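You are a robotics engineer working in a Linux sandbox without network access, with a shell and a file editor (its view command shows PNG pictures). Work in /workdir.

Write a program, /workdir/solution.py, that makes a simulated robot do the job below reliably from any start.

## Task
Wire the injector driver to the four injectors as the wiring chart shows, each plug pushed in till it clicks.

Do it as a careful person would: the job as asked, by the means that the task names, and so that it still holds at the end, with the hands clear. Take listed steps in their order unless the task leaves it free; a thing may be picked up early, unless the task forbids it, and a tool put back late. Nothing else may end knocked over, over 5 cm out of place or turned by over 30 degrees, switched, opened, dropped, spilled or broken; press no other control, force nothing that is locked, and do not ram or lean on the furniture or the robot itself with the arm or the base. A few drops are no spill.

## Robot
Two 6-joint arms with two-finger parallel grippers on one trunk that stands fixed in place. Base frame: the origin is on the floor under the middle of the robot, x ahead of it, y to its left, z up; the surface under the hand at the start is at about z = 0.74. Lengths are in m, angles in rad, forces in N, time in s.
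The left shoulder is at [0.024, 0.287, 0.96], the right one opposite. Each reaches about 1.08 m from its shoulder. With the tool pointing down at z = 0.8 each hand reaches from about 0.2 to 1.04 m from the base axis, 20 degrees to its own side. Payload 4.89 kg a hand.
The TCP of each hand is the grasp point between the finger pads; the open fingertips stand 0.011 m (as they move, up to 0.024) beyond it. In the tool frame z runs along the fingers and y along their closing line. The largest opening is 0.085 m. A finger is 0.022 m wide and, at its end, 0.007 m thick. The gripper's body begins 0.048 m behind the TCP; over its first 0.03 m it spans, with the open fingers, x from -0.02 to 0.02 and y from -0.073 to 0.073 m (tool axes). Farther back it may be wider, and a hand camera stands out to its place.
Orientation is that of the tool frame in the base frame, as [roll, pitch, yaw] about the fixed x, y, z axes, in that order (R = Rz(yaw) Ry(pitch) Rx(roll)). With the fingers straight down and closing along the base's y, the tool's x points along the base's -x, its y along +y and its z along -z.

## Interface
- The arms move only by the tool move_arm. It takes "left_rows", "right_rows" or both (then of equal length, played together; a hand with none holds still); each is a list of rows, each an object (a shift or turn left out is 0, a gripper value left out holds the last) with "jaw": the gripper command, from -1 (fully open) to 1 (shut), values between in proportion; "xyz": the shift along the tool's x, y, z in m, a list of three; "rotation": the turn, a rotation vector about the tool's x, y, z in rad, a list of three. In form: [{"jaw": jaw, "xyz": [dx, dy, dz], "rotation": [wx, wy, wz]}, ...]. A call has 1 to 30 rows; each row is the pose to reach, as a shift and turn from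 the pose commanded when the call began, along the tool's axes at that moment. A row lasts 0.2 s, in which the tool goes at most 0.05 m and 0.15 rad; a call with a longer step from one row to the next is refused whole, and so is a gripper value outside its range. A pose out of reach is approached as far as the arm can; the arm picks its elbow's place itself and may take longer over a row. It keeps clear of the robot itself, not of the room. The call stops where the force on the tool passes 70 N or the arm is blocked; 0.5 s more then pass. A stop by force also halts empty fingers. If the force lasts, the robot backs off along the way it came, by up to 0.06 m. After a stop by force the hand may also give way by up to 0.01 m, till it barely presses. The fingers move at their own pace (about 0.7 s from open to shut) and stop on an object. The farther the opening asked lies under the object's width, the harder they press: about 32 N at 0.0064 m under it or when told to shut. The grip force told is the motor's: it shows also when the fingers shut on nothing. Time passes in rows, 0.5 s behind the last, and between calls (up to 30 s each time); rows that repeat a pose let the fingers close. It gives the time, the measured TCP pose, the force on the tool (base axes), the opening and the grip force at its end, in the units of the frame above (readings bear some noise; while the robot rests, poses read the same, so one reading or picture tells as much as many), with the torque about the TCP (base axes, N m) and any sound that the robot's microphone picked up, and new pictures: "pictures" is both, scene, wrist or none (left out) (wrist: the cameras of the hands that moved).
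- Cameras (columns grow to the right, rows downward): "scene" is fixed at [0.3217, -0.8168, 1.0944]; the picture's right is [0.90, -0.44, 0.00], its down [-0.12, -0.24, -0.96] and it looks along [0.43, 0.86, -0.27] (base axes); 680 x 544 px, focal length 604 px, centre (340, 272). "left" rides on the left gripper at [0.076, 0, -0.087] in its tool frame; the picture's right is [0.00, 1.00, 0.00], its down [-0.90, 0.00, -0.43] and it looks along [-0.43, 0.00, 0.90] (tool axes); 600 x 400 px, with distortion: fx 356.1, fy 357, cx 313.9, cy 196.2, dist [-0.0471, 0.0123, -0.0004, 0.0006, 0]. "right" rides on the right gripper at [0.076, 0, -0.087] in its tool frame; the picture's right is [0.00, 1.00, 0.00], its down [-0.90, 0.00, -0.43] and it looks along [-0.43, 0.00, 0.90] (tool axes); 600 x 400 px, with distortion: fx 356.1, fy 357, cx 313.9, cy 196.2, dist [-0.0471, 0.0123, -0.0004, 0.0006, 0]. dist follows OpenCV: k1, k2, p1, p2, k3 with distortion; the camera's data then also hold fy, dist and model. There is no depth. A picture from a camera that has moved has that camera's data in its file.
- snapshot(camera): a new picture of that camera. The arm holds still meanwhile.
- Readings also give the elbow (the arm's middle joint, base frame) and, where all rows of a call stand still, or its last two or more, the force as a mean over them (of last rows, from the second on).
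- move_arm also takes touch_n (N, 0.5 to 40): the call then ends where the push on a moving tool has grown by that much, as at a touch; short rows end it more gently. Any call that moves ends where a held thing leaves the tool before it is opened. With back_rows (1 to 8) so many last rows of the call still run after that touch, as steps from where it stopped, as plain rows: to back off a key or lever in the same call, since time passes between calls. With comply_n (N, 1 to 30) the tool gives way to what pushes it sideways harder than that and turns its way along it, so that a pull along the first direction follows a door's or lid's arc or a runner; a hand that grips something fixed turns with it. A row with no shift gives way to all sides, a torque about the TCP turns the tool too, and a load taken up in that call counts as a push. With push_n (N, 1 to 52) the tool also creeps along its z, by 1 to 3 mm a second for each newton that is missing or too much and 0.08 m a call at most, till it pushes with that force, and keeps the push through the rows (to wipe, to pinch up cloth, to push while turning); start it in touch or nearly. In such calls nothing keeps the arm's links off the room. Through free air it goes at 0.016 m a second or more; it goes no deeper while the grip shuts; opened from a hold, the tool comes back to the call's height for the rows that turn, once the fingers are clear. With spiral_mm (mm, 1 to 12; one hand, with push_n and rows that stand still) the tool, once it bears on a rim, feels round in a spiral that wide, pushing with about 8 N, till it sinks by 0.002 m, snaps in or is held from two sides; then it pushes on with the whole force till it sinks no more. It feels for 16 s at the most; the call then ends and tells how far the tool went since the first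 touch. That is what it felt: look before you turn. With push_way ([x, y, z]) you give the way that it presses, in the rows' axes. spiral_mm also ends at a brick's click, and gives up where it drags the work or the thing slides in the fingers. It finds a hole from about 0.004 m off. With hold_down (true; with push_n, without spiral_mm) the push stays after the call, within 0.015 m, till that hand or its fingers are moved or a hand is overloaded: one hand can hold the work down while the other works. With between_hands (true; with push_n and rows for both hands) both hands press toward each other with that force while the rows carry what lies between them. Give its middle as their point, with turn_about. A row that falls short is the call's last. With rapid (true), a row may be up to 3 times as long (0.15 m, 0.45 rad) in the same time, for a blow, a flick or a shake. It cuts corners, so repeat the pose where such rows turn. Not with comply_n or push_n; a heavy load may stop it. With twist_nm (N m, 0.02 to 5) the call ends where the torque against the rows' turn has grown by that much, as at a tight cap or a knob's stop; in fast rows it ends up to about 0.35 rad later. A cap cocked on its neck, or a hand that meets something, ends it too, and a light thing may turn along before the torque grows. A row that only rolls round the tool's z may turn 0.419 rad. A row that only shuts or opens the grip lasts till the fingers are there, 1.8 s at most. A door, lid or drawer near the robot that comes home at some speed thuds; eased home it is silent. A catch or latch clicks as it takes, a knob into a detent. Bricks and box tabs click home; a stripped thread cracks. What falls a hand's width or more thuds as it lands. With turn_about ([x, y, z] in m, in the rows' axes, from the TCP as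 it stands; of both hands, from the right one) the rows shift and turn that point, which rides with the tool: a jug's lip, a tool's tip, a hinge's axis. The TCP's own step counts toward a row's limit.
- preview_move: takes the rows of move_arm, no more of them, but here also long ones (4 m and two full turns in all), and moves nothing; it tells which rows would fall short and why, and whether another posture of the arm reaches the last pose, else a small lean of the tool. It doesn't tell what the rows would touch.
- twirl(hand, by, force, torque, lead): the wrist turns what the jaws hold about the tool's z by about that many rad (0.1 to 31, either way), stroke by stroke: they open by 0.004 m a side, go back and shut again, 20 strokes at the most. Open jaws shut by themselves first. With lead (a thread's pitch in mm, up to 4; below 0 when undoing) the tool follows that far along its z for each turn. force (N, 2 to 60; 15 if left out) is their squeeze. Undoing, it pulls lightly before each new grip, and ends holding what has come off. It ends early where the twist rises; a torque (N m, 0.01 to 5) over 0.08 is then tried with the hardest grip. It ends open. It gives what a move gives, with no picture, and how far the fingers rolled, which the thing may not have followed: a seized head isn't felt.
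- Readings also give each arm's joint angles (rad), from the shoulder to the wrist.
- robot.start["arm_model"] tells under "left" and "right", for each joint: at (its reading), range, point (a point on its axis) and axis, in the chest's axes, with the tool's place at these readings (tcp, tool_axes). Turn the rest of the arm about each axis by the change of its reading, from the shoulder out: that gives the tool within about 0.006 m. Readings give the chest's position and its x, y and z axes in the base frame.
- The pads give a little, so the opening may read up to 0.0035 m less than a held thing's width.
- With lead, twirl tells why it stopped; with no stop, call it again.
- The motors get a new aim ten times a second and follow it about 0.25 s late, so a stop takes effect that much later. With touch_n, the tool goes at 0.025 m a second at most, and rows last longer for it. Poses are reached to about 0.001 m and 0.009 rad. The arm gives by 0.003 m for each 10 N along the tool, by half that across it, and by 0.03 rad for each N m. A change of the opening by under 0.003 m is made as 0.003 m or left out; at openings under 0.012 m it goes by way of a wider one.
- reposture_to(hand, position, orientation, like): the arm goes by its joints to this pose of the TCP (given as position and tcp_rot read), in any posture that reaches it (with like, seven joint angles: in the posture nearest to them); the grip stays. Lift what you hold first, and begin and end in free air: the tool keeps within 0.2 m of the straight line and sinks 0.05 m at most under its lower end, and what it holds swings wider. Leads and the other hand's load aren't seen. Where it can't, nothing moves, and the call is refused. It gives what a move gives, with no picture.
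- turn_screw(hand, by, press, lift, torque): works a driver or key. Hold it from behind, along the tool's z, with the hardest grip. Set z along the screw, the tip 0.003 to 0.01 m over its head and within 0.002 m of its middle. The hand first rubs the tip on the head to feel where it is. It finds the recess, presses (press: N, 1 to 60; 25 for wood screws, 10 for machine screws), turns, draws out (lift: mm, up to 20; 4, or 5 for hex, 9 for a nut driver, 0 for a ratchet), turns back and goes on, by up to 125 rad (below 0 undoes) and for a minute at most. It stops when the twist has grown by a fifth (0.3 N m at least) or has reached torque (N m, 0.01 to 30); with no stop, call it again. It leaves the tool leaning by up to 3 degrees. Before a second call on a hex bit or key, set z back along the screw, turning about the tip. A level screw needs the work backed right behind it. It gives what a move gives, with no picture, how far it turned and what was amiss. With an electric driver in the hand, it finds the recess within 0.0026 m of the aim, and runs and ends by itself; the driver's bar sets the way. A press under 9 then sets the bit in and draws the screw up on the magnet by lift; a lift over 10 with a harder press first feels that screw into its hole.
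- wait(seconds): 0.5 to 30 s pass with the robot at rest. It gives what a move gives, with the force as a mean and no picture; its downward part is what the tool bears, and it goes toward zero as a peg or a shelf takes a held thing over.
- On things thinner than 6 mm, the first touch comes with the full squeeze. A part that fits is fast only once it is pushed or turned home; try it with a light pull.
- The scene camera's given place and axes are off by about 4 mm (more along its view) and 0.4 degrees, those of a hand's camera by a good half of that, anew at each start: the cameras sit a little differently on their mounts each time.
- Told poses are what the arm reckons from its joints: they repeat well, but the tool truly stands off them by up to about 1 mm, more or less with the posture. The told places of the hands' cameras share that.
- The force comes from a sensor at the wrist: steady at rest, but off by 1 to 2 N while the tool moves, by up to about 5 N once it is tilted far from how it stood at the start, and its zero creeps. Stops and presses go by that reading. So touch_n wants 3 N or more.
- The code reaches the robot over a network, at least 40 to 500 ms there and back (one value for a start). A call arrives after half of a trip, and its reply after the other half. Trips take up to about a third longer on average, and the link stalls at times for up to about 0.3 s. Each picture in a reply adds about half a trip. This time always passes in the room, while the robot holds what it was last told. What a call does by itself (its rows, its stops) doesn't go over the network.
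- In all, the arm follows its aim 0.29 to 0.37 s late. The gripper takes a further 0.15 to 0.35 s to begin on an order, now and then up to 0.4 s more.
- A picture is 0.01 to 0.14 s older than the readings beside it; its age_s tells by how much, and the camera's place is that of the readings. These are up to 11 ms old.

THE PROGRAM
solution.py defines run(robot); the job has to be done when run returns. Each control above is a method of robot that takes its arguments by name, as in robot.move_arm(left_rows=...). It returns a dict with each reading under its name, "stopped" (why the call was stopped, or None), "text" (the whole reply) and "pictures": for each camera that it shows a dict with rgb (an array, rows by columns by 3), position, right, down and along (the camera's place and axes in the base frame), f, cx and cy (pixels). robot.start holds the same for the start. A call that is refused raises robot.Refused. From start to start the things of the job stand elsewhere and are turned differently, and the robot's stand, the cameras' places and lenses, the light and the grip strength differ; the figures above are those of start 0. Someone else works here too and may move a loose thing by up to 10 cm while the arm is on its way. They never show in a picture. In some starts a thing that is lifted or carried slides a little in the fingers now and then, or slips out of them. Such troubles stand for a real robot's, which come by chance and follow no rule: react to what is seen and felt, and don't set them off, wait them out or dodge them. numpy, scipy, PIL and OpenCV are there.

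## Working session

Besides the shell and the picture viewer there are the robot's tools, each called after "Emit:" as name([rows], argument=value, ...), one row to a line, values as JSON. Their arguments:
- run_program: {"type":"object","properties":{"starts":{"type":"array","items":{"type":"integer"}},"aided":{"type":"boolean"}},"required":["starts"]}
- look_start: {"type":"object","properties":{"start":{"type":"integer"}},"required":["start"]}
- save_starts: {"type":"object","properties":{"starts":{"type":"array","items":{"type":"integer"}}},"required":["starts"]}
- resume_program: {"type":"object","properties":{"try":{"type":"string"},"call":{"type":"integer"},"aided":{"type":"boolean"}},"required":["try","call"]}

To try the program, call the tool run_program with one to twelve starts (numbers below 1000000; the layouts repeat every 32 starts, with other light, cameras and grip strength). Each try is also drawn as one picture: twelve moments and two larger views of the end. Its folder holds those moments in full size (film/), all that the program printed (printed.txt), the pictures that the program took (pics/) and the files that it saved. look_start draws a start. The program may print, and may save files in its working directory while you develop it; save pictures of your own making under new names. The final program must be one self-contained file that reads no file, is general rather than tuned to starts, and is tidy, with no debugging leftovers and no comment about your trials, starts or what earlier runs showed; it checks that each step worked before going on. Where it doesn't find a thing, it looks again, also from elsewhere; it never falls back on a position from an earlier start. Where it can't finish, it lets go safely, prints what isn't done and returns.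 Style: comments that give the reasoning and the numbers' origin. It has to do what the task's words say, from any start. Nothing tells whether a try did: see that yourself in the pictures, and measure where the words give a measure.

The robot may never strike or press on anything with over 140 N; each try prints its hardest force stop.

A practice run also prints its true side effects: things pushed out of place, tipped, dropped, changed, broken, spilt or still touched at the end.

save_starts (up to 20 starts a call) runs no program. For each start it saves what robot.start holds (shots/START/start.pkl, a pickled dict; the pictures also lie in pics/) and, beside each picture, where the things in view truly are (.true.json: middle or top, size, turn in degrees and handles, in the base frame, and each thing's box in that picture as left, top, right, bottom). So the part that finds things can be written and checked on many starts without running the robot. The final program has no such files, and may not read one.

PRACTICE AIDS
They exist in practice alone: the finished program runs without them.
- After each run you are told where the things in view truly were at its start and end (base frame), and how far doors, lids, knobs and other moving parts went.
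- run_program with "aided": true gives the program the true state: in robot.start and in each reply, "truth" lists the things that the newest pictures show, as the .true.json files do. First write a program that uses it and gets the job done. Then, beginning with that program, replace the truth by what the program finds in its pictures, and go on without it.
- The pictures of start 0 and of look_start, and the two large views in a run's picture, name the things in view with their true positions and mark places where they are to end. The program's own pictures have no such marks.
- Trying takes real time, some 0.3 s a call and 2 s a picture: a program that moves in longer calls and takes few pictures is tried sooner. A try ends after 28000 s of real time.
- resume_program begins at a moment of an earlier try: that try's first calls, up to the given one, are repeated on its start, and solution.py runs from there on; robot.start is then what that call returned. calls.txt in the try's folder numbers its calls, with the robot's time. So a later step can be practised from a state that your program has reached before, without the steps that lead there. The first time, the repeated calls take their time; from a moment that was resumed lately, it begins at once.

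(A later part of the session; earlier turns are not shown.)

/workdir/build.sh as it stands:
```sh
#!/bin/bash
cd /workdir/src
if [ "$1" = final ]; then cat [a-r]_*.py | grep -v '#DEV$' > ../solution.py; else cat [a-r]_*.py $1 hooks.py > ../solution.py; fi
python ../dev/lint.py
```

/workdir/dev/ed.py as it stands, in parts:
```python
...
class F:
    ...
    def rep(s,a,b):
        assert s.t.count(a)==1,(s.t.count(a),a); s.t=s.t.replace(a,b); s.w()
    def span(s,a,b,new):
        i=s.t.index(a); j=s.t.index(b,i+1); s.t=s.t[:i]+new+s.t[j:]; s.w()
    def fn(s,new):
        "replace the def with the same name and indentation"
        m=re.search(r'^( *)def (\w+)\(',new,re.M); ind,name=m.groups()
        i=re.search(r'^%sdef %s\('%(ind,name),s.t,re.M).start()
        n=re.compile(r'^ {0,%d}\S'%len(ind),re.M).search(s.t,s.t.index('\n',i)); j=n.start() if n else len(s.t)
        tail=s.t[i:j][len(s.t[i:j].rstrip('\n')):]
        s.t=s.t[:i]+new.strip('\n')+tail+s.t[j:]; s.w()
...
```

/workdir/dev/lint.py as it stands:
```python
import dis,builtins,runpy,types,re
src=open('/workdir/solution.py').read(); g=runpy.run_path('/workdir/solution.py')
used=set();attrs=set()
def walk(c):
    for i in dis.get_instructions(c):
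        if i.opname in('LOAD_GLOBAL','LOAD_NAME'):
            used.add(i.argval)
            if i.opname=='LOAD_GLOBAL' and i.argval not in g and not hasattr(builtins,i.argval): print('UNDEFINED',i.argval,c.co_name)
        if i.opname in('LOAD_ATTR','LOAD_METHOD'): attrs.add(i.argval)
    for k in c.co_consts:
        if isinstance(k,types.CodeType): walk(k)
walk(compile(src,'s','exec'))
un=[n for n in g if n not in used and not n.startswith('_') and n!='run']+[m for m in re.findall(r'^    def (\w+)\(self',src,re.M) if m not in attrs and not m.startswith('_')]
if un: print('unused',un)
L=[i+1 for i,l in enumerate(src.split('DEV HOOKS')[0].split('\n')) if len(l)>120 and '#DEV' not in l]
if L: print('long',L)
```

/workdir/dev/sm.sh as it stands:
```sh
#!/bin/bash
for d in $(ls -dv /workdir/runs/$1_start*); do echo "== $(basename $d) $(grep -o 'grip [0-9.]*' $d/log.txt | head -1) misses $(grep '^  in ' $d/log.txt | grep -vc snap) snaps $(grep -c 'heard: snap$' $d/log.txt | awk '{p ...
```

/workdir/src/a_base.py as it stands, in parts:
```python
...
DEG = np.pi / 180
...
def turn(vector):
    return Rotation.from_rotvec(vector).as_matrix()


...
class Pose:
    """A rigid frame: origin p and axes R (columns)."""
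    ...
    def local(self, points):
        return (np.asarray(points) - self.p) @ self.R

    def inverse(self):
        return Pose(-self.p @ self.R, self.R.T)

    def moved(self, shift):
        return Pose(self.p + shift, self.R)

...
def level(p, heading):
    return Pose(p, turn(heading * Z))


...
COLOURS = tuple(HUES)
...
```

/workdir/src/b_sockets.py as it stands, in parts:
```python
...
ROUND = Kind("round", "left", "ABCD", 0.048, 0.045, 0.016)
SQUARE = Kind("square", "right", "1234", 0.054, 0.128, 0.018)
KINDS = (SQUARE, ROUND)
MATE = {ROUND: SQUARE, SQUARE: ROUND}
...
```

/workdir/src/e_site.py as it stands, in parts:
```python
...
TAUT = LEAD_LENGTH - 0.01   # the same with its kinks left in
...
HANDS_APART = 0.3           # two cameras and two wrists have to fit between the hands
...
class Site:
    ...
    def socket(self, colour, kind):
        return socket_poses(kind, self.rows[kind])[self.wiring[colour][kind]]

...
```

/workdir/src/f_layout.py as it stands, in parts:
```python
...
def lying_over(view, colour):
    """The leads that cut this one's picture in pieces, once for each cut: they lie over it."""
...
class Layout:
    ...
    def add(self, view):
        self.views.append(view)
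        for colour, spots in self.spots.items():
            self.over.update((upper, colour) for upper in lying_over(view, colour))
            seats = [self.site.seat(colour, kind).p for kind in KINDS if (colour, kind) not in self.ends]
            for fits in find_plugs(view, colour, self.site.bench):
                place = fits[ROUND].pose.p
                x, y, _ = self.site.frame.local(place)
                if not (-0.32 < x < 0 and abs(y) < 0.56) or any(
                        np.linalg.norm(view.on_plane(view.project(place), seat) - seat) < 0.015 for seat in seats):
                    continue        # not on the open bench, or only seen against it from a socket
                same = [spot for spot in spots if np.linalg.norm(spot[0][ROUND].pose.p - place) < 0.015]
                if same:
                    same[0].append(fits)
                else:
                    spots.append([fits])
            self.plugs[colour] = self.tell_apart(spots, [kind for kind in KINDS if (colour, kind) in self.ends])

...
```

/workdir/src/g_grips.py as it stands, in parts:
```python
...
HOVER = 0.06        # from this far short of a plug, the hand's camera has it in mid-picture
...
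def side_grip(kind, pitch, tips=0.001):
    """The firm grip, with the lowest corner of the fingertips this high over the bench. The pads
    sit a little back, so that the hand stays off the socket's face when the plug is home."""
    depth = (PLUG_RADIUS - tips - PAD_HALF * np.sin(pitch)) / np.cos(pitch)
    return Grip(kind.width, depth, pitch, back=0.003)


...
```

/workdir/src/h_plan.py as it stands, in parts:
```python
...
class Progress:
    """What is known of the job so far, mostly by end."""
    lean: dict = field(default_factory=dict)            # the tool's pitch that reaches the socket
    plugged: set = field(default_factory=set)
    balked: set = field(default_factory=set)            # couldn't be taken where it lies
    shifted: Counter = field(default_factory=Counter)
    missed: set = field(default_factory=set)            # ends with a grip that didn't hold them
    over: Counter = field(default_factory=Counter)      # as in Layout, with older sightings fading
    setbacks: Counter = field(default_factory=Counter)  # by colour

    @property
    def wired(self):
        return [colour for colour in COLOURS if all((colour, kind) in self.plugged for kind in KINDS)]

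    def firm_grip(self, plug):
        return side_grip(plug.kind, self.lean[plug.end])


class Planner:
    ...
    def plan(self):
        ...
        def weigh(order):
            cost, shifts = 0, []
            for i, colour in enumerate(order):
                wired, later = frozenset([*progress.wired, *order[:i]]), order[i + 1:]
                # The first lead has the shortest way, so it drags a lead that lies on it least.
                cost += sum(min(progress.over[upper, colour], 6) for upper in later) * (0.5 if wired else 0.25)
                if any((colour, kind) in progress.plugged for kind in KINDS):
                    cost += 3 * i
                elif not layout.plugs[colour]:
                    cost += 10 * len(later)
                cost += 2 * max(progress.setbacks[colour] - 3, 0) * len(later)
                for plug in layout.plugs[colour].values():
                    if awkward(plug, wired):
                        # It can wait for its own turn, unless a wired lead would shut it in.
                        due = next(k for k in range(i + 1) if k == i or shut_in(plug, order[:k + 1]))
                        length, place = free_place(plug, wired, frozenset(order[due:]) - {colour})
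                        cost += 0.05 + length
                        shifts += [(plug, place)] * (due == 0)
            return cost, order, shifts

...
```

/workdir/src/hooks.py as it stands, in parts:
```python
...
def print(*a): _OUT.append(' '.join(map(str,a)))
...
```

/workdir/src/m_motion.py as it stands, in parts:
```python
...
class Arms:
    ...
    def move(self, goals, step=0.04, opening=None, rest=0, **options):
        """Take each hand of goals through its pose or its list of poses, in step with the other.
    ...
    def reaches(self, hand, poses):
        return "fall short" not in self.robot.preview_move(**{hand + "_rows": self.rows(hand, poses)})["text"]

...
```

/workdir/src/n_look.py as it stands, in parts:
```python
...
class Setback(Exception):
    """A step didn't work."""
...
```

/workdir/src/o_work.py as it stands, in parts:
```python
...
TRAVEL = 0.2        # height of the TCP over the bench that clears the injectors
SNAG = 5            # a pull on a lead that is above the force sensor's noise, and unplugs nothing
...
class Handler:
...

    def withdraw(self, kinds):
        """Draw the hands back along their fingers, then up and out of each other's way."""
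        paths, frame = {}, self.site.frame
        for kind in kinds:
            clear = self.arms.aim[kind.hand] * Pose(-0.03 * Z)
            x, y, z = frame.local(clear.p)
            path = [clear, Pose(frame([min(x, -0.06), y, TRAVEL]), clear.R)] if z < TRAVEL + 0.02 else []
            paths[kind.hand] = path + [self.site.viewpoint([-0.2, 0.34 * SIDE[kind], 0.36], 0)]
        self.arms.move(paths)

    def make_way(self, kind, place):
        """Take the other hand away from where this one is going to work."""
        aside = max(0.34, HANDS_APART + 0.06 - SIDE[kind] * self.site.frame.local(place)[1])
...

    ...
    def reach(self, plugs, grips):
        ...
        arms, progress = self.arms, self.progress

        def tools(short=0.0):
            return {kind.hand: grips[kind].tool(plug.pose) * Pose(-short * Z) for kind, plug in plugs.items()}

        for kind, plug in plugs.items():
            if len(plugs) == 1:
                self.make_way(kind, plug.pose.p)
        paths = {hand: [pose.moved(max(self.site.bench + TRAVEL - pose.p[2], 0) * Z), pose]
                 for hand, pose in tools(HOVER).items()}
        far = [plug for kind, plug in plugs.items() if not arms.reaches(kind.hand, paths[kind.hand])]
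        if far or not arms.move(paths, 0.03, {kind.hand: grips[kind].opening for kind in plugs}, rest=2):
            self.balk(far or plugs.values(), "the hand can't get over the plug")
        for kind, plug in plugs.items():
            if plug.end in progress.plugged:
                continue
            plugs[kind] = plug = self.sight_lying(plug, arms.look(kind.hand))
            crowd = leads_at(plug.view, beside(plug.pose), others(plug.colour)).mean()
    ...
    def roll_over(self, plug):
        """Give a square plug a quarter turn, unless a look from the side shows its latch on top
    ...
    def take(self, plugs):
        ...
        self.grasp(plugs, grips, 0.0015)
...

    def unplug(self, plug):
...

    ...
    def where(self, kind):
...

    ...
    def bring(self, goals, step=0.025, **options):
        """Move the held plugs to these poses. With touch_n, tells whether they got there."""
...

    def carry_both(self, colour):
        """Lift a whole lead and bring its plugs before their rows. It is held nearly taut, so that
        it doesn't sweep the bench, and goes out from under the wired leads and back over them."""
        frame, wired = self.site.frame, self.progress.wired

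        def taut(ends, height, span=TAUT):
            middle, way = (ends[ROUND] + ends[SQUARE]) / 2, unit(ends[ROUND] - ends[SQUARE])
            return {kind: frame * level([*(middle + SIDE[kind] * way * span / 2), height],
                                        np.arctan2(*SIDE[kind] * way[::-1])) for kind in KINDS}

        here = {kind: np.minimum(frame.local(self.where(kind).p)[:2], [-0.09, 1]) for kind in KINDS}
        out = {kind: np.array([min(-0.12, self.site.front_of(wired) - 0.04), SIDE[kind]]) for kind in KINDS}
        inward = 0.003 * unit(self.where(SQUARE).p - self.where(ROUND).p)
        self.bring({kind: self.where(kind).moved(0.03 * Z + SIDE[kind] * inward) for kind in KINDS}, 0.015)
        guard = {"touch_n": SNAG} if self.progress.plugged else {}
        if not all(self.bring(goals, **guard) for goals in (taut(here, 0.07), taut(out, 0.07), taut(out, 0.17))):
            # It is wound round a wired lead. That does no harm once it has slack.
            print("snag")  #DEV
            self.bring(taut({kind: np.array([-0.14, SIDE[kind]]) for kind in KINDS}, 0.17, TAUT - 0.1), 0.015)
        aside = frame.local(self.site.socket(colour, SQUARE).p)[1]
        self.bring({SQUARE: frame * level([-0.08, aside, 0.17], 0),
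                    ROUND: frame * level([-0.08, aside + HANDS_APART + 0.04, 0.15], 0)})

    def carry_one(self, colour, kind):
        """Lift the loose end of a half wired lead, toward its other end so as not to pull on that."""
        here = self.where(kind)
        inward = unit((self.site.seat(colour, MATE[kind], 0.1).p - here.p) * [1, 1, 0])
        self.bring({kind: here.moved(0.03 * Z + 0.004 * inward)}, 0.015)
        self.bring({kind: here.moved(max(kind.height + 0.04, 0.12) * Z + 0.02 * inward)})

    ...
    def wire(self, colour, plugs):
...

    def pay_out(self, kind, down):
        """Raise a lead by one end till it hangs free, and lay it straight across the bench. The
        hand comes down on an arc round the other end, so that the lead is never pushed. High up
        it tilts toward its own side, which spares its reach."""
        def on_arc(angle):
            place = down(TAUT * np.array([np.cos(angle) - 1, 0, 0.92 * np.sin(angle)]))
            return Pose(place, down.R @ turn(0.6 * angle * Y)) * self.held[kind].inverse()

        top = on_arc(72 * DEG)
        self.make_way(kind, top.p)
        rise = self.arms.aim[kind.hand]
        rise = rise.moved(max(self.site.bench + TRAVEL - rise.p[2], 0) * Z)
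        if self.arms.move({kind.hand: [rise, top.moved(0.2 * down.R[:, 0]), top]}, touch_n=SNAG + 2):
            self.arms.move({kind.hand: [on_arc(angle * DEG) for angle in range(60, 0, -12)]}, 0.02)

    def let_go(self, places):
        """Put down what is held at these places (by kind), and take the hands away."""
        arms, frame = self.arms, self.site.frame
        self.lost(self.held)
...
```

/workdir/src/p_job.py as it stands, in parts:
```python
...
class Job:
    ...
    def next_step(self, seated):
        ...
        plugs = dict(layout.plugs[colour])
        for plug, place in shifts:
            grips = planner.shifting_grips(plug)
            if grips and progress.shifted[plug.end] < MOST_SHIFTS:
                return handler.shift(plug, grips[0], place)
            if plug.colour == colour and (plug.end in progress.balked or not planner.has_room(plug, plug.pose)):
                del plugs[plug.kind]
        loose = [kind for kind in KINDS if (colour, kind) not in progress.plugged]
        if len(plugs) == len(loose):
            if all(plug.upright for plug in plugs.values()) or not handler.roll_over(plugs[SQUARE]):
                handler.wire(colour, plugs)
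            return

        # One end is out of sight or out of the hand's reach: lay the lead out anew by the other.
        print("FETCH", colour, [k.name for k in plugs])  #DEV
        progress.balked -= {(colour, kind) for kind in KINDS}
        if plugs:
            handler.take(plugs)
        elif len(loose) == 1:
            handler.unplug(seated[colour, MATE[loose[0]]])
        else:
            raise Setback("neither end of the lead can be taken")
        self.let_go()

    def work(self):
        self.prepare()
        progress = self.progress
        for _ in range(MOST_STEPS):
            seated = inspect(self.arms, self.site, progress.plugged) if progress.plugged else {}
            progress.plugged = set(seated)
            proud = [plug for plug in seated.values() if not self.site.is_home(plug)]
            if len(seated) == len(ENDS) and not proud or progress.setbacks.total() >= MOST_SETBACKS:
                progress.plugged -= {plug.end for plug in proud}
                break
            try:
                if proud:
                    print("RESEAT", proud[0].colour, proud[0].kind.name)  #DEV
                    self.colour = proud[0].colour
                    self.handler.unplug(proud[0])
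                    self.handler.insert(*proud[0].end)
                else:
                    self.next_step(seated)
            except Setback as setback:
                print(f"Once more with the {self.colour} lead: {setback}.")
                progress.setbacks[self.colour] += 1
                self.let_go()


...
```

View /workdir/v/a.png

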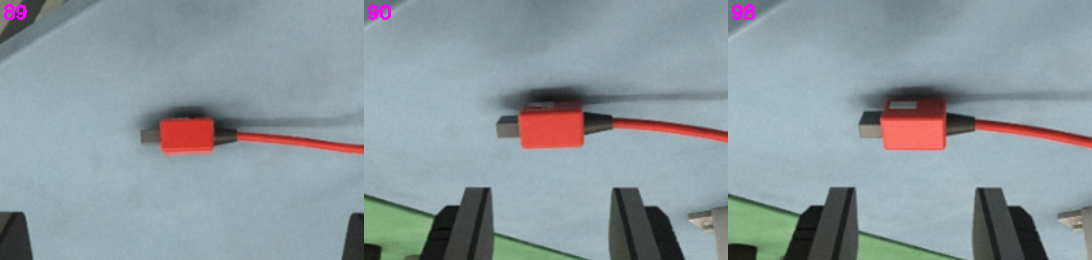

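```bash
cd /workdir/dev; cat > /tmp/e.py <<'EOF'
from ed import F
f=F('f_layout.py')
f.rep('''        for colour, spots in self.spots.items():
            self.over.update((upper, colour) for upper in lying_over(view, colour))
''','''        self.over.update((upper, lower) for lower in COLOURS for upper in lying_over(view, lower))
        for colour, spots in self.spots.items():
''')
f=F('h_plan.py')
f.span('''                # The first lead has the shortest way''','''                if any((colour, kind) in progress.plugged''','''                for lower in wired:
                    # Where one lead can't help riding on another, least harm is done if that one
                    # is the very first, which has the shortest way, and the rider follows at once.
                    delay = i - (order.index(lower) if lower in order else -1) + (lower != [*progress.wired, *order][0])
                    cost += 0.25 * delay * min(progress.over[colour, lower], 6)
''')
f.rep("    setbacks: Counter = field(default_factory=Counter)  # by colour\n","    rolls: Counter = field(default_factory=Counter)     # by colour, since the lead was last laid out\n    setbacks: Counter = field(default_factory=Counter)  # by colour\n")
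f.rep('''        return side_grip(plug.kind, self.lean[plug.end])
''','''        grip = side_grip(plug.kind, self.lean[plug.end])
        return grip if plug.upright else replace(grip, width=0.017)     # 16 or 18 mm, as it comes
''')
f=F('o_work.py')
f.span('''    def carry_both(self''','''        frame, wired = ''','''    def lift(self):
        """Lift a whole lead. It is held nearly taut, so that it doesn't sweep the bench, and goes
        out from under the wired leads before it goes up."""
''')
f.span('''        aside = frame.local(self.site.socket(colour, SQUARE).p)[1]''','''    def carry_one''','''
    def straighten(self, plugs):
        """Take a lead up and draw its kinks out, in rows so short that the pull stays light."""
        self.take(plugs)
        self.lift()
        self.bring({ROUND: self.where(ROUND) * Pose(0.02 * X)}, 0.001, touch_n=3)

    def carry_both(self, colour):
        frame = self.site.frame
        self.lift()
        aside = frame.local(self.site.socket(colour, SQUARE).p)[1]
        self.bring({SQUARE: frame * level([-0.08, aside, 0.17], 0),
                    ROUND: frame * level([-0.08, aside + HANDS_APART + 0.04, 0.15], 0)})

''')
f.fn('''
    def pay_out(self, kind, down):
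        """Raise a lead by one end till it hangs free, and lay it straight across the bench. The
        hand comes down on an arc round the other end, so that the lead is never pushed. High up
        it tilts toward its own side as far as its reach demands."""
        for tilt in (0, 0.3, 0.6, 0.9):
            way_down = [Pose(down(TAUT * np.array([np.cos(angle) - 1, 0, 0.94 * np.sin(angle)])),
                             down.R @ turn(tilt * angle * Y)) * self.held[kind].inverse()
                        for angle in np.arange(72, 0, -12) * DEG]
            if self.arms.reaches(kind.hand, way_down[::-1]):
                break
        print("payout tilt", tilt)  #DEV
        start, top = self.arms.aim[kind.hand], way_down[0]
        self.make_way(kind, top.p)
        way_up = [self.at_travel_height(start), top.moved(0.2 * down.R[:, 0]), top]
        if self.arms.move({kind.hand: way_up}, touch_n=SNAG + 2):
            self.arms.move({kind.hand: way_down}, 0.02)
''')
f.rep('''        paths = {hand: [pose.moved(max(self.site.bench + TRAVEL - pose.p[2], 0) * Z), pose]
                 for hand, pose in tools(HOVER).items()}''','''        paths = {hand: [self.at_travel_height(pose), pose] for hand, pose in tools(HOVER).items()}''')
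f.rep('''    def withdraw(self, kinds):''','''    def at_travel_height(self, pose):
        return pose.moved(max(self.site.bench + TRAVEL - pose.p[2], 0) * Z)

    def withdraw(self, kinds):''')
f=F('p_job.py')
f.span('''        if len(plugs) == len(loose):''','''    def work''','''        if len(plugs) == len(loose):
            if all(plug.upright for plug in plugs.values()):
                return handler.wire(colour, plugs)
            progress.rolls[colour] += 1
            if progress.rolls[colour] <= 2:
                return handler.roll_over(plugs[SQUARE]) or handler.wire(colour, plugs)
            if len(plugs) == 1:
                plugs = {}

        # An end is out of sight or out of the hand's reach, or the square plug springs back because
        # its lead isn't free to roll with it. Lay the lead out anew, by the ends that can be had.
        print("FETCH", colour, [k.name for k in plugs])  #DEV
        progress.balked -= {(colour, kind) for kind in KINDS}
        if len(plugs) == 2:
            handler.straighten(plugs)
        elif plugs:
            handler.take(plugs)
        elif len(loose) == 1:
            handler.unplug(seated[colour, MATE[loose[0]]])
        else:
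            raise Setback("neither end of the lead can be taken")
        progress.rolls[colour] = 0
        self.let_go()

''')
f=F('hooks.py'); f.rep("_LOG=[]\n","_LOG=[]; np.set_printoptions(suppress=True)\n")
EOF
python - < /tmp/e.py; ../build.sh
```

```text
long [569, 673]
```

Emit:
run_program(starts=[12,16,18,19,20,21])

```text
start 12: the program ran to its end; ended at 531 s after 394 calls; force stops 0; side effects: none; picture: runs/018_start12/film.png
truly, at the start (base frame, m): red injector lead middle [0.768, 0.048, 0.743]; red round plug middle [0.76, 0.298, 0.748], turned -7.0 degrees; red square plug middle [0.708, -0.178, 0.748], turned 138.0 degrees; yellow injector lead middle [0.724, -0.111, 0.743]; yellow round plug middle [0.816, 0.075, 0.748], turned -68.0 degrees; yellow square plug middle [0.729, -0.353, 0.748], turned 169.0 degrees; green injector lead middle [0.805, 0.005, 0.743]; green round plug middle [0.822, 0.262, 0.748], turned -4.0 degrees; green square plug middle [0.787, -0.251, 0.748], turned 176.0 degrees; blue injector lead middle [0.635, 0.074, 0.743]; blue round plug middle [0.654, 0.33, 0.748], turned -4.0 degrees; blue square plug middle [0.617, -0.183, 0.748], turned 176.0 degrees
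truly, at the end (base frame, m): red injector lead middle [0.746, 0.055, 0.783]; red round plug middle [0.85, 0.202, 0.785], turned -90.0 degrees; red square plug middle [0.851, -0.079, 0.868], turned -90.0 degrees; yellow injector lead middle [0.753, -0.018, 0.797]; yellow round plug middle [0.851, 0.153, 0.785], turned -89.0 degrees; yellow square plug middle [0.851, -0.187, 0.868], turned -91.0 degrees; green injector lead middle [0.754, -0.073, 0.804]; green round plug middle [0.851, 0.106, 0.785], turned -89.0 degrees; green square plug middle [0.851, -0.241, 0.868], turned -91.0 degrees; blue injector lead middle [0.729, -0.043, 0.789]; blue round plug middle [0.85, 0.058, 0.785], turned -89.0 degrees; blue square plug middle [0.85, -0.133, 0.868], turned -90.0 degrees; yellow inlet cap middle [0.783, 0.565, 0.749], turned -90.0 degrees; small drive hub middle [0.805, -0.615, 0.759], turned -90.0 degrees; brass restrictor middle [0.858, 0.589, 0.757], turned -90.0 degrees; red outlet cap middle [0.725, 0.62, 0.752], turned -90.0 degrees
All eight plugs have clicked and are home. | cpu 27

start 16: the program ran to its end; ended at 433 s after 357 calls; force stops 0; side effects: none; picture: runs/018_start16/film.png
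truly, at the start (base frame, m): red injector lead middle [0.704, 0.115, 0.743]; red round plug middle [0.738, 0.37, 0.748], turned -8.0 degrees; red square plug middle [0.672, -0.14, 0.748], turned 172.0 degrees; yellow injector lead middle [0.561, -0.016, 0.743]; yellow round plug middle [0.566, 0.241, 0.748], turned -1.0 degrees; yellow square plug middle [0.555, -0.273, 0.748], turned 179.0 degrees; green injector lead middle [0.794, 0.109, 0.743]; green round plug middle [0.805, 0.366, 0.748], turned -2.0 degrees; green square plug middle [0.788, -0.147, 0.748], turned -180.0 degrees; blue injector lead middle [0.75, -0.066, 0.743]; blue round plug middle [0.725, 0.19, 0.748], turned 6.0 degrees; blue square plug middle [0.79, -0.32, 0.748], turned -165.0 degrees
truly, at the end (base frame, m): red injector lead middle [0.694, 0.109, 0.787]; red round plug middle [0.801, 0.252, 0.785], turned -89.0 degrees; red square plug middle [0.801, -0.029, 0.868], turned -90.0 degrees; yellow injector lead middle [0.708, 0.032, 0.792]; yellow round plug middle [0.801, 0.204, 0.785], turned -89.0 degrees; yellow square plug middle [0.8, -0.137, 0.868], turned -91.0 degrees; green injector lead middle [0.709, -0.025, 0.793]; green round plug middle [0.8, 0.156, 0.785], turned -89.0 degrees; green square plug middle [0.801, -0.191, 0.868], turned -91.0 degrees; blue injector lead middle [0.68, 0.006, 0.787]; blue round plug middle [0.801, 0.108, 0.785], turned -90.0 degrees; blue square plug middle [0.8, -0.083, 0.868], turned -90.0 degrees; yellow inlet cap middle [0.733, 0.615, 0.749], turned -90.0 degrees; small drive hub middle [0.755, -0.565, 0.759], turned -90.0 degrees; red outlet cap middle [0.675, 0.67, 0.752], turned -90.0 degrees; large pilot ring middle [0.845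, -0.565, 0.751], turned -90.0 degrees
All eight plugs have clicked and are home. | cpu 25

start 18: the program ran to its end; ended at 686 s after 448 calls; force stops 0; side effects: none; picture: runs/018_start18/film.png
truly, at the start (base frame, m): red injector lead middle [0.662, 0.057, 0.744]; red round plug middle [0.594, 0.301, 0.748], turned 11.0 degrees; red square plug middle [0.714, -0.188, 0.748], turned 178.0 degrees; yellow injector lead middle [0.666, -0.159, 0.743]; yellow round plug middle [0.711, 0.095, 0.748], turned -8.0 degrees; yellow square plug middle [0.622, -0.412, 0.748], turned 170.0 degrees; green injector lead middle [0.786, -0.037, 0.743]; green round plug middle [0.787, 0.221, 0.748], turned 0.0 degrees; green square plug middle [0.784, -0.294, 0.748], turned 180.0 degrees; blue injector lead middle [0.672, -0.023, 0.75]; blue round plug middle [0.669, 0.23, 0.748], turned 2.0 degrees; blue square plug middle [0.595, -0.263, 0.749], turned 142.0 degrees; yellow inlet cap middle [0.733, 0.515, 0.749], turned -90.0 degrees; brass restrictor middle [0.808, 0.539, 0.757], turned -90.0 degrees; red outlet cap middle [0.675, 0.57, 0.752], turned -90.0 degrees; red outlet cap middle [0.733, 0.57, 0.752], turned -90.0 degrees
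truly, at the end (base frame, m): red injector lead middle [0.696, 0.007, 0.784]; red round plug middle [0.801, 0.152, 0.785], turned -89.0 degrees; red square plug middle [0.801, -0.129, 0.868], turned -90.0 degrees; yellow injector lead middle [0.702, -0.066, 0.802]; yellow round plug middle [0.8, 0.104, 0.785], turned -89.0 degrees; yellow square plug middle [0.8, -0.237, 0.868], turned -91.0 degrees; green injector lead middle [0.702, -0.122, 0.808]; green round plug middle [0.801, 0.056, 0.785], turned -89.0 degrees; green square plug middle [0.801, -0.291, 0.868], turned -90.0 degrees; blue injector lead middle [0.681, -0.094, 0.785]; blue round plug middle [0.801, 0.008, 0.785], turned -90.0 degrees; blue square plug middle [0.801, -0.183, 0.868], turned -90.0 degrees; yellow inlet cap middle [0.733, 0.515, 0.749], turned -90.0 degrees; small drive hub middle [0.755, -0.665, 0.759], turned -90.0 degrees; red outlet cap middle [0.675, 0.57, 0.752], turned -90.0 degrees; large pilot ring middle [0.845, -0.665, 0.751], turned -90.0 degrees
All eight plugs have clicked and are home. | cpu 36

start 19: the program ran to its end; ended at 374 s after 291 calls; force stops 0; side effects: none; picture: runs/018_start19/film.png
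truly, at the start (base frame, m): red injector lead middle [0.738, -0.21, 0.743]; red round plug middle [0.705, 0.045, 0.748], turned 15.0 degrees; red square plug middle [0.758, -0.467, 0.748], turned -174.0 degrees; yellow injector lead middle [0.541, -0.198, 0.743]; yellow round plug middle [0.517, 0.059, 0.748], turned 5.0 degrees; yellow square plug middle [0.565, -0.454, 0.748], turned -175.0 degrees; green injector lead middle [0.711, -0.048, 0.743]; green round plug middle [0.754, 0.206, 0.748], turned -9.0 degrees; green square plug middle [0.669, -0.302, 0.748], turned 171.0 degrees; blue injector lead middle [0.578, -0.133, 0.743]; blue round plug middle [0.556, 0.124, 0.748], turned 5.0 degrees; blue square plug middle [0.601, -0.389, 0.748], turned -175.0 degrees; small drive hub middle [0.705, -0.715, 0.759], turned -90.0 degrees; wiring chart middle [1.05, -0.147, 0.873], turned -89.0 degrees
truly, at the end (base frame, m): red injector lead middle [0.648, -0.042, 0.782]; red round plug middle [0.75, 0.102, 0.785], turned -90.0 degrees; red square plug middle [0.751, -0.179, 0.868], turned -90.0 degrees; yellow injector lead middle [0.655, -0.118, 0.798]; yellow round plug middle [0.751, 0.054, 0.785], turned -90.0 degrees; yellow square plug middle [0.75, -0.287, 0.868], turned -90.0 degrees; green injector lead middle [0.655, -0.173, 0.799]; green round plug middle [0.751, 0.006, 0.785], turned -90.0 degrees; green square plug middle [0.751, -0.341, 0.868], turned -91.0 degrees; blue injector lead middle [0.629, -0.143, 0.79]; blue round plug middle [0.751, -0.042, 0.785], turned -90.0 degrees; blue square plug middle [0.751, -0.233, 0.868], turned -90.0 degrees; yellow inlet cap middle [0.683, 0.465, 0.749], turned -90.0 degrees; small drive hub middle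 [0.705, -0.715, 0.759], turned -90.0 degrees; red outlet cap middle [0.625, 0.52, 0.752], turned -90.0 degrees; large pilot ring middle [0.795, -0.715, 0.751], turned -90.0 degrees
All eight plugs have clicked and are home. | cpu 17

start 20: the program ran to its end; ended at 2884 s after 2243 calls; force stops 0; side effects: none; picture: runs/018_start20/film.png
truly, at the start (base frame, m): red injector lead middle [0.717, -0.079, 0.744]; red round plug middle [0.665, 0.172, 0.748], turned 6.0 degrees; red square plug middle [0.772, -0.329, 0.748], turned -169.0 degrees; yellow injector lead middle [0.594, -0.106, 0.743]; yellow round plug middle [0.599, 0.151, 0.748], turned -1.0 degrees; yellow square plug middle [0.588, -0.363, 0.748], turned 179.0 degrees; green injector lead middle [0.71, -0.136, 0.744]; green round plug middle [0.747, 0.117, 0.748], turned -11.0 degrees; green square plug middle [0.714, -0.391, 0.748], turned -177.0 degrees; blue injector lead middle [0.68, -0.058, 0.743]; blue round plug middle [0.727, 0.193, 0.748], turned -9.0 degrees; blue square plug middle [0.639, -0.311, 0.748], turned 170.0 degrees
truly, at the end (base frame, m): red injector lead middle [0.631, 0.011, 0.758]; red round plug middle [0.545, 0.112, 0.753], turned -145.0 degrees; red square plug middle [0.637, -0.201, 0.749], turned -73.0 degrees; yellow injector lead middle [0.715, -0.172, 0.783]; yellow round plug middle [0.8, 0.003, 0.785], turned -89.0 degrees; yellow square plug middle [0.8, -0.338, 0.868], turned -88.0 degrees; green injector lead middle [0.71, -0.233, 0.797]; green round plug middle [0.801, -0.044, 0.785], turned -90.0 degrees; green square plug middle [0.8, -0.391, 0.868], turned -91.0 degrees; blue injector lead middle [0.682, -0.192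, 0.786]; blue round plug middle [0.801, -0.092, 0.785], turned -90.0 degrees; blue square plug middle [0.801, -0.283, 0.868], turned -90.0 degrees; yellow inlet cap middle [0.733, 0.415, 0.749], turned -90.0 degrees; small drive hub middle [0.755, -0.765, 0.759], turned -90.0 degrees; brass restrictor middle [0.808, 0.439, 0.757], turned -90.0 degrees; red outlet cap middle [0.675, 0.47, 0.752], turned -90.0 degrees
Not plugged in: red square, red round. | cpu 160

start 21: the program ran to its end; ended at 558 s after 400 calls; force stops 0; side effects: none; picture: runs/018_start21/film.png
truly, at the start (base frame, m): red injector lead middle [0.64, 0.088, 0.743]; red round plug middle [0.653, 0.345, 0.748], turned -3.0 degrees; red square plug middle [0.627, -0.168, 0.748], turned 177.0 degrees; yellow injector lead middle [0.537, 0.053, 0.743]; yellow round plug middle [0.553, 0.31, 0.748], turned -4.0 degrees; yellow square plug middle [0.52, -0.203, 0.748], turned 176.0 degrees; green injector lead middle [0.716, 0.033, 0.743]; green round plug middle [0.714, 0.291, 0.748], turned 1.0 degrees; green square plug middle [0.719, -0.224, 0.748], turned -179.0 degrees; blue injector lead middle [0.584, 0.08, 0.743]; blue round plug middle [0.598, 0.337, 0.748], turned -3.0 degrees; blue square plug middle [0.569, -0.177, 0.748], turned 177.0 degrees; yellow inlet cap middle [0.683, 0.615, 0.749], turned -90.0 degrees; red outlet cap middle [0.625, 0.67, 0.752], turned -90.0 degrees; brass restrictor middle [0.758, 0.639, 0.757], turned -90.0 degrees; red outlet cap middle [0.683, 0.67, 0.752], turned -90.0 degrees
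truly, at the end (base frame, m): red injector lead middle [0.647, 0.108, 0.783]; red round plug middle [0.751, 0.252, 0.785], turned -90.0 degrees; red square plug middle [0.751, -0.029, 0.868], turned -90.0 degrees; yellow injector lead middle [0.653, 0.03, 0.795]; yellow round plug middle [0.751, 0.204, 0.785], turned -89.0 degrees; yellow square plug middle [0.75, -0.137, 0.868], turned -91.0 degrees; green injector lead middle [0.656, -0.023, 0.801]; green round plug middle [0.751, 0.156, 0.785], turned -90.0 degrees; green square plug middle [0.751, -0.191, 0.868], turned -90.0 degrees; blue injector lead middle [0.63, 0.006, 0.789]; blue round plug middle [0.751, 0.108, 0.785], turned -90.0 degrees; blue square plug middle [0.751, -0.083, 0.868], turned -90.0 degrees; yellow inlet cap middle [0.683, 0.615, 0.749], turned -90.0 degrees; small drive hub middle [0.705, -0.565, 0.759], turned -90.0 degrees; brass restrictor middle [0.758, 0.639, 0.757], turned -90.0 degrees; red outlet cap middle [0.625, 0.67, 0.752], turned -90.0 degrees
All eight plugs have clicked and are home. | cpu 24
```

```bash
cd /workdir; dev/sm.sh 018 16
```

```text
== 018_start12 grip 28.6 misses 0 snaps 8
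drag yellow round yaw 0 pitch 0 back 26 [-47. 96.] to [-80. 170.]
drag green square yaw 90 [ -77. -233.] to [-110. -230.]
drag red square yaw 90 [-165. -200.] to [-210. -230.]
roll red False True
drag red square yaw 90 pitch 40 back 0 [-212. -231.] to [-212. -231.]
drag green round yaw -90 [-41. 278.] to [-80. 275.]
== 018_start16 grip 26.8 misses 0 snaps 8
drag green square yaw 90 [ -25. -179.] to [ -90. -170.]
 #54 t39 reach !! stopped in row 1 (right hand): touch
SETBACK green lead: something is in the fingers' way.
drag green square yaw 90 pitch 18 back 0 [ -26. -179.] to [ -90. -170.]
drag red square yaw 90 [-142. -172.] to [-170. -170.]
drag blue round yaw -90 [-90. 160.] to [-150. 140.]
== 018_start18 grip 25.9 misses 0 snaps 8
drag red square yaw 90 [-101. -119.] to [-120. -215.]
roll blue False True
drag blue square yaw 90 pitch 40 back 0 [-221. -194.] to [-221. -194.]
drag yellow round yaw -90 [-103. 164.] to [-140. 230.]
drag green square yaw 90 [ -30. -226.] to [ -90. -230.]
 #242 t361 reach !! stopped in row 1 (right hand): touch
SETBACK green lead: something is in the fingers' way.
drag green square yaw 90 pitch 18 back 0 [ -30. -226.] to [ -90. -230.]
drag green round yaw -90 [-26. 280.] to [-80. 275.]
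drag green square yaw 90 pitch 18 back 0 [ -91. -234.] to [-110. -230.]
== 018_start19 grip 39.7 misses 0 snaps 8
drag red round yaw -90 [-60. 166.] to [-80. 155.]
== 018_start20 grip 28.1 misses 12 snaps 8
drag red square yaw 90 [ -43. -161.] to [-110. -290.]
drag red round yaw -90 [-150. 148.] to [-170. 155.]
FETCH red ['round']
payout tilt 0.6
drag red square yaw 90 pitch 18 back 0 [ -91. -233.] to [-110. -260.]
drag red square yaw 90 [-110. -260.] to [-110. -275.]
SETBACK red lead: the plug didn't click.
roll red False True
drag red square yaw 90 pitch 40 back 0 [-227. -285.] to [-227. -285.]
roll red False True
drag red square yaw 90 pitch 40 back 0 [-225. -285.] to [-225. -285.]
FETCH red ['square', 'round']
SETBACK red lead: another lead lies against the plug.
drag red round yaw -90 [-213. 190.] to [-190. 215.]
FETCH red ['square', 'round']
 #514 t593 bring !! stopped in row 12 (left hand): touch
== 018_start21 grip 37.3 misses 7 snaps 8
drag green round yaw -90 [-50. 261.] to [-80. 260.]
drag green square yaw 90 [ -45. -255.] to [ -90. -245.]
SETBACK yellow lead: the plug didn't click.
 #292 t398 let_go !! stopped in row 1 (left hand): touch
```

```bash
cd /workdir; ls; wc -l src/*.py; cat build.sh; cat dev/sm.sh dev/lg.sh; ls runs | tail -8
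```

```text
__pycache__
build.sh
dev
old
pics
runs
shots
solution.py
src
start0
v
  229 src/a_base.py
  111 src/b_sockets.py
   88 src/c_chart.py
  155 src/d_plugs.py
   92 src/e_site.py
   93 src/f_layout.py
   68 src/g_grips.py
  159 src/h_plan.py
   39 src/hooks.py
  102 src/m_motion.py
  101 src/n_look.py
  309 src/o_work.py
   99 src/p_job.py
 1645 total
#!/bin/bash
cd /workdir/src
if [ "$1" = final ]; then cat [a-r]_*.py | grep -v '#DEV$' > ../solution.py; else cat [a-r]_*.py $1 hooks.py > ../solution.py; fi
python ../dev/lint.py
#!/bin/bash
for d in $(ls -dv /workdir/runs/$1_start*); do echo "== $(basename $d) $(grep -o 'grip [0-9.]*' $d/log.txt | head -1) misses $(grep '^  in ' $d/log.txt | grep -vc snap) snaps $(grep -c 'heard: snap$' $d/log.txt | awk '{print $1/2}')"; grep '^[a-zA-Z]\|!! [^h]\|heard: [^s]' $d/log.txt | grep -v '^All eight' | sed 's/|.*!!/!!/; s/the force on the tool changed by as much.*/touch/; s/; the commanded.*//; s/approached as far as the arm can//; s/ pitch 10 back 0//; s/Once more with the/SETBACK/' | tr -s ' ' | cut -c1-120 | head -${2:-12}; done
#!/bin/bash
grep -v '^  #\|seated\|socket\|mount\|ROW\|  tug\|  over\|  lies' /workdir/runs/$1/log.txt | tr -s ' ' | cut -c1-${2:-150}
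017_start17
017_start29
018_start12
018_start16
018_start18
018_start19
018_start20
018_start21
```

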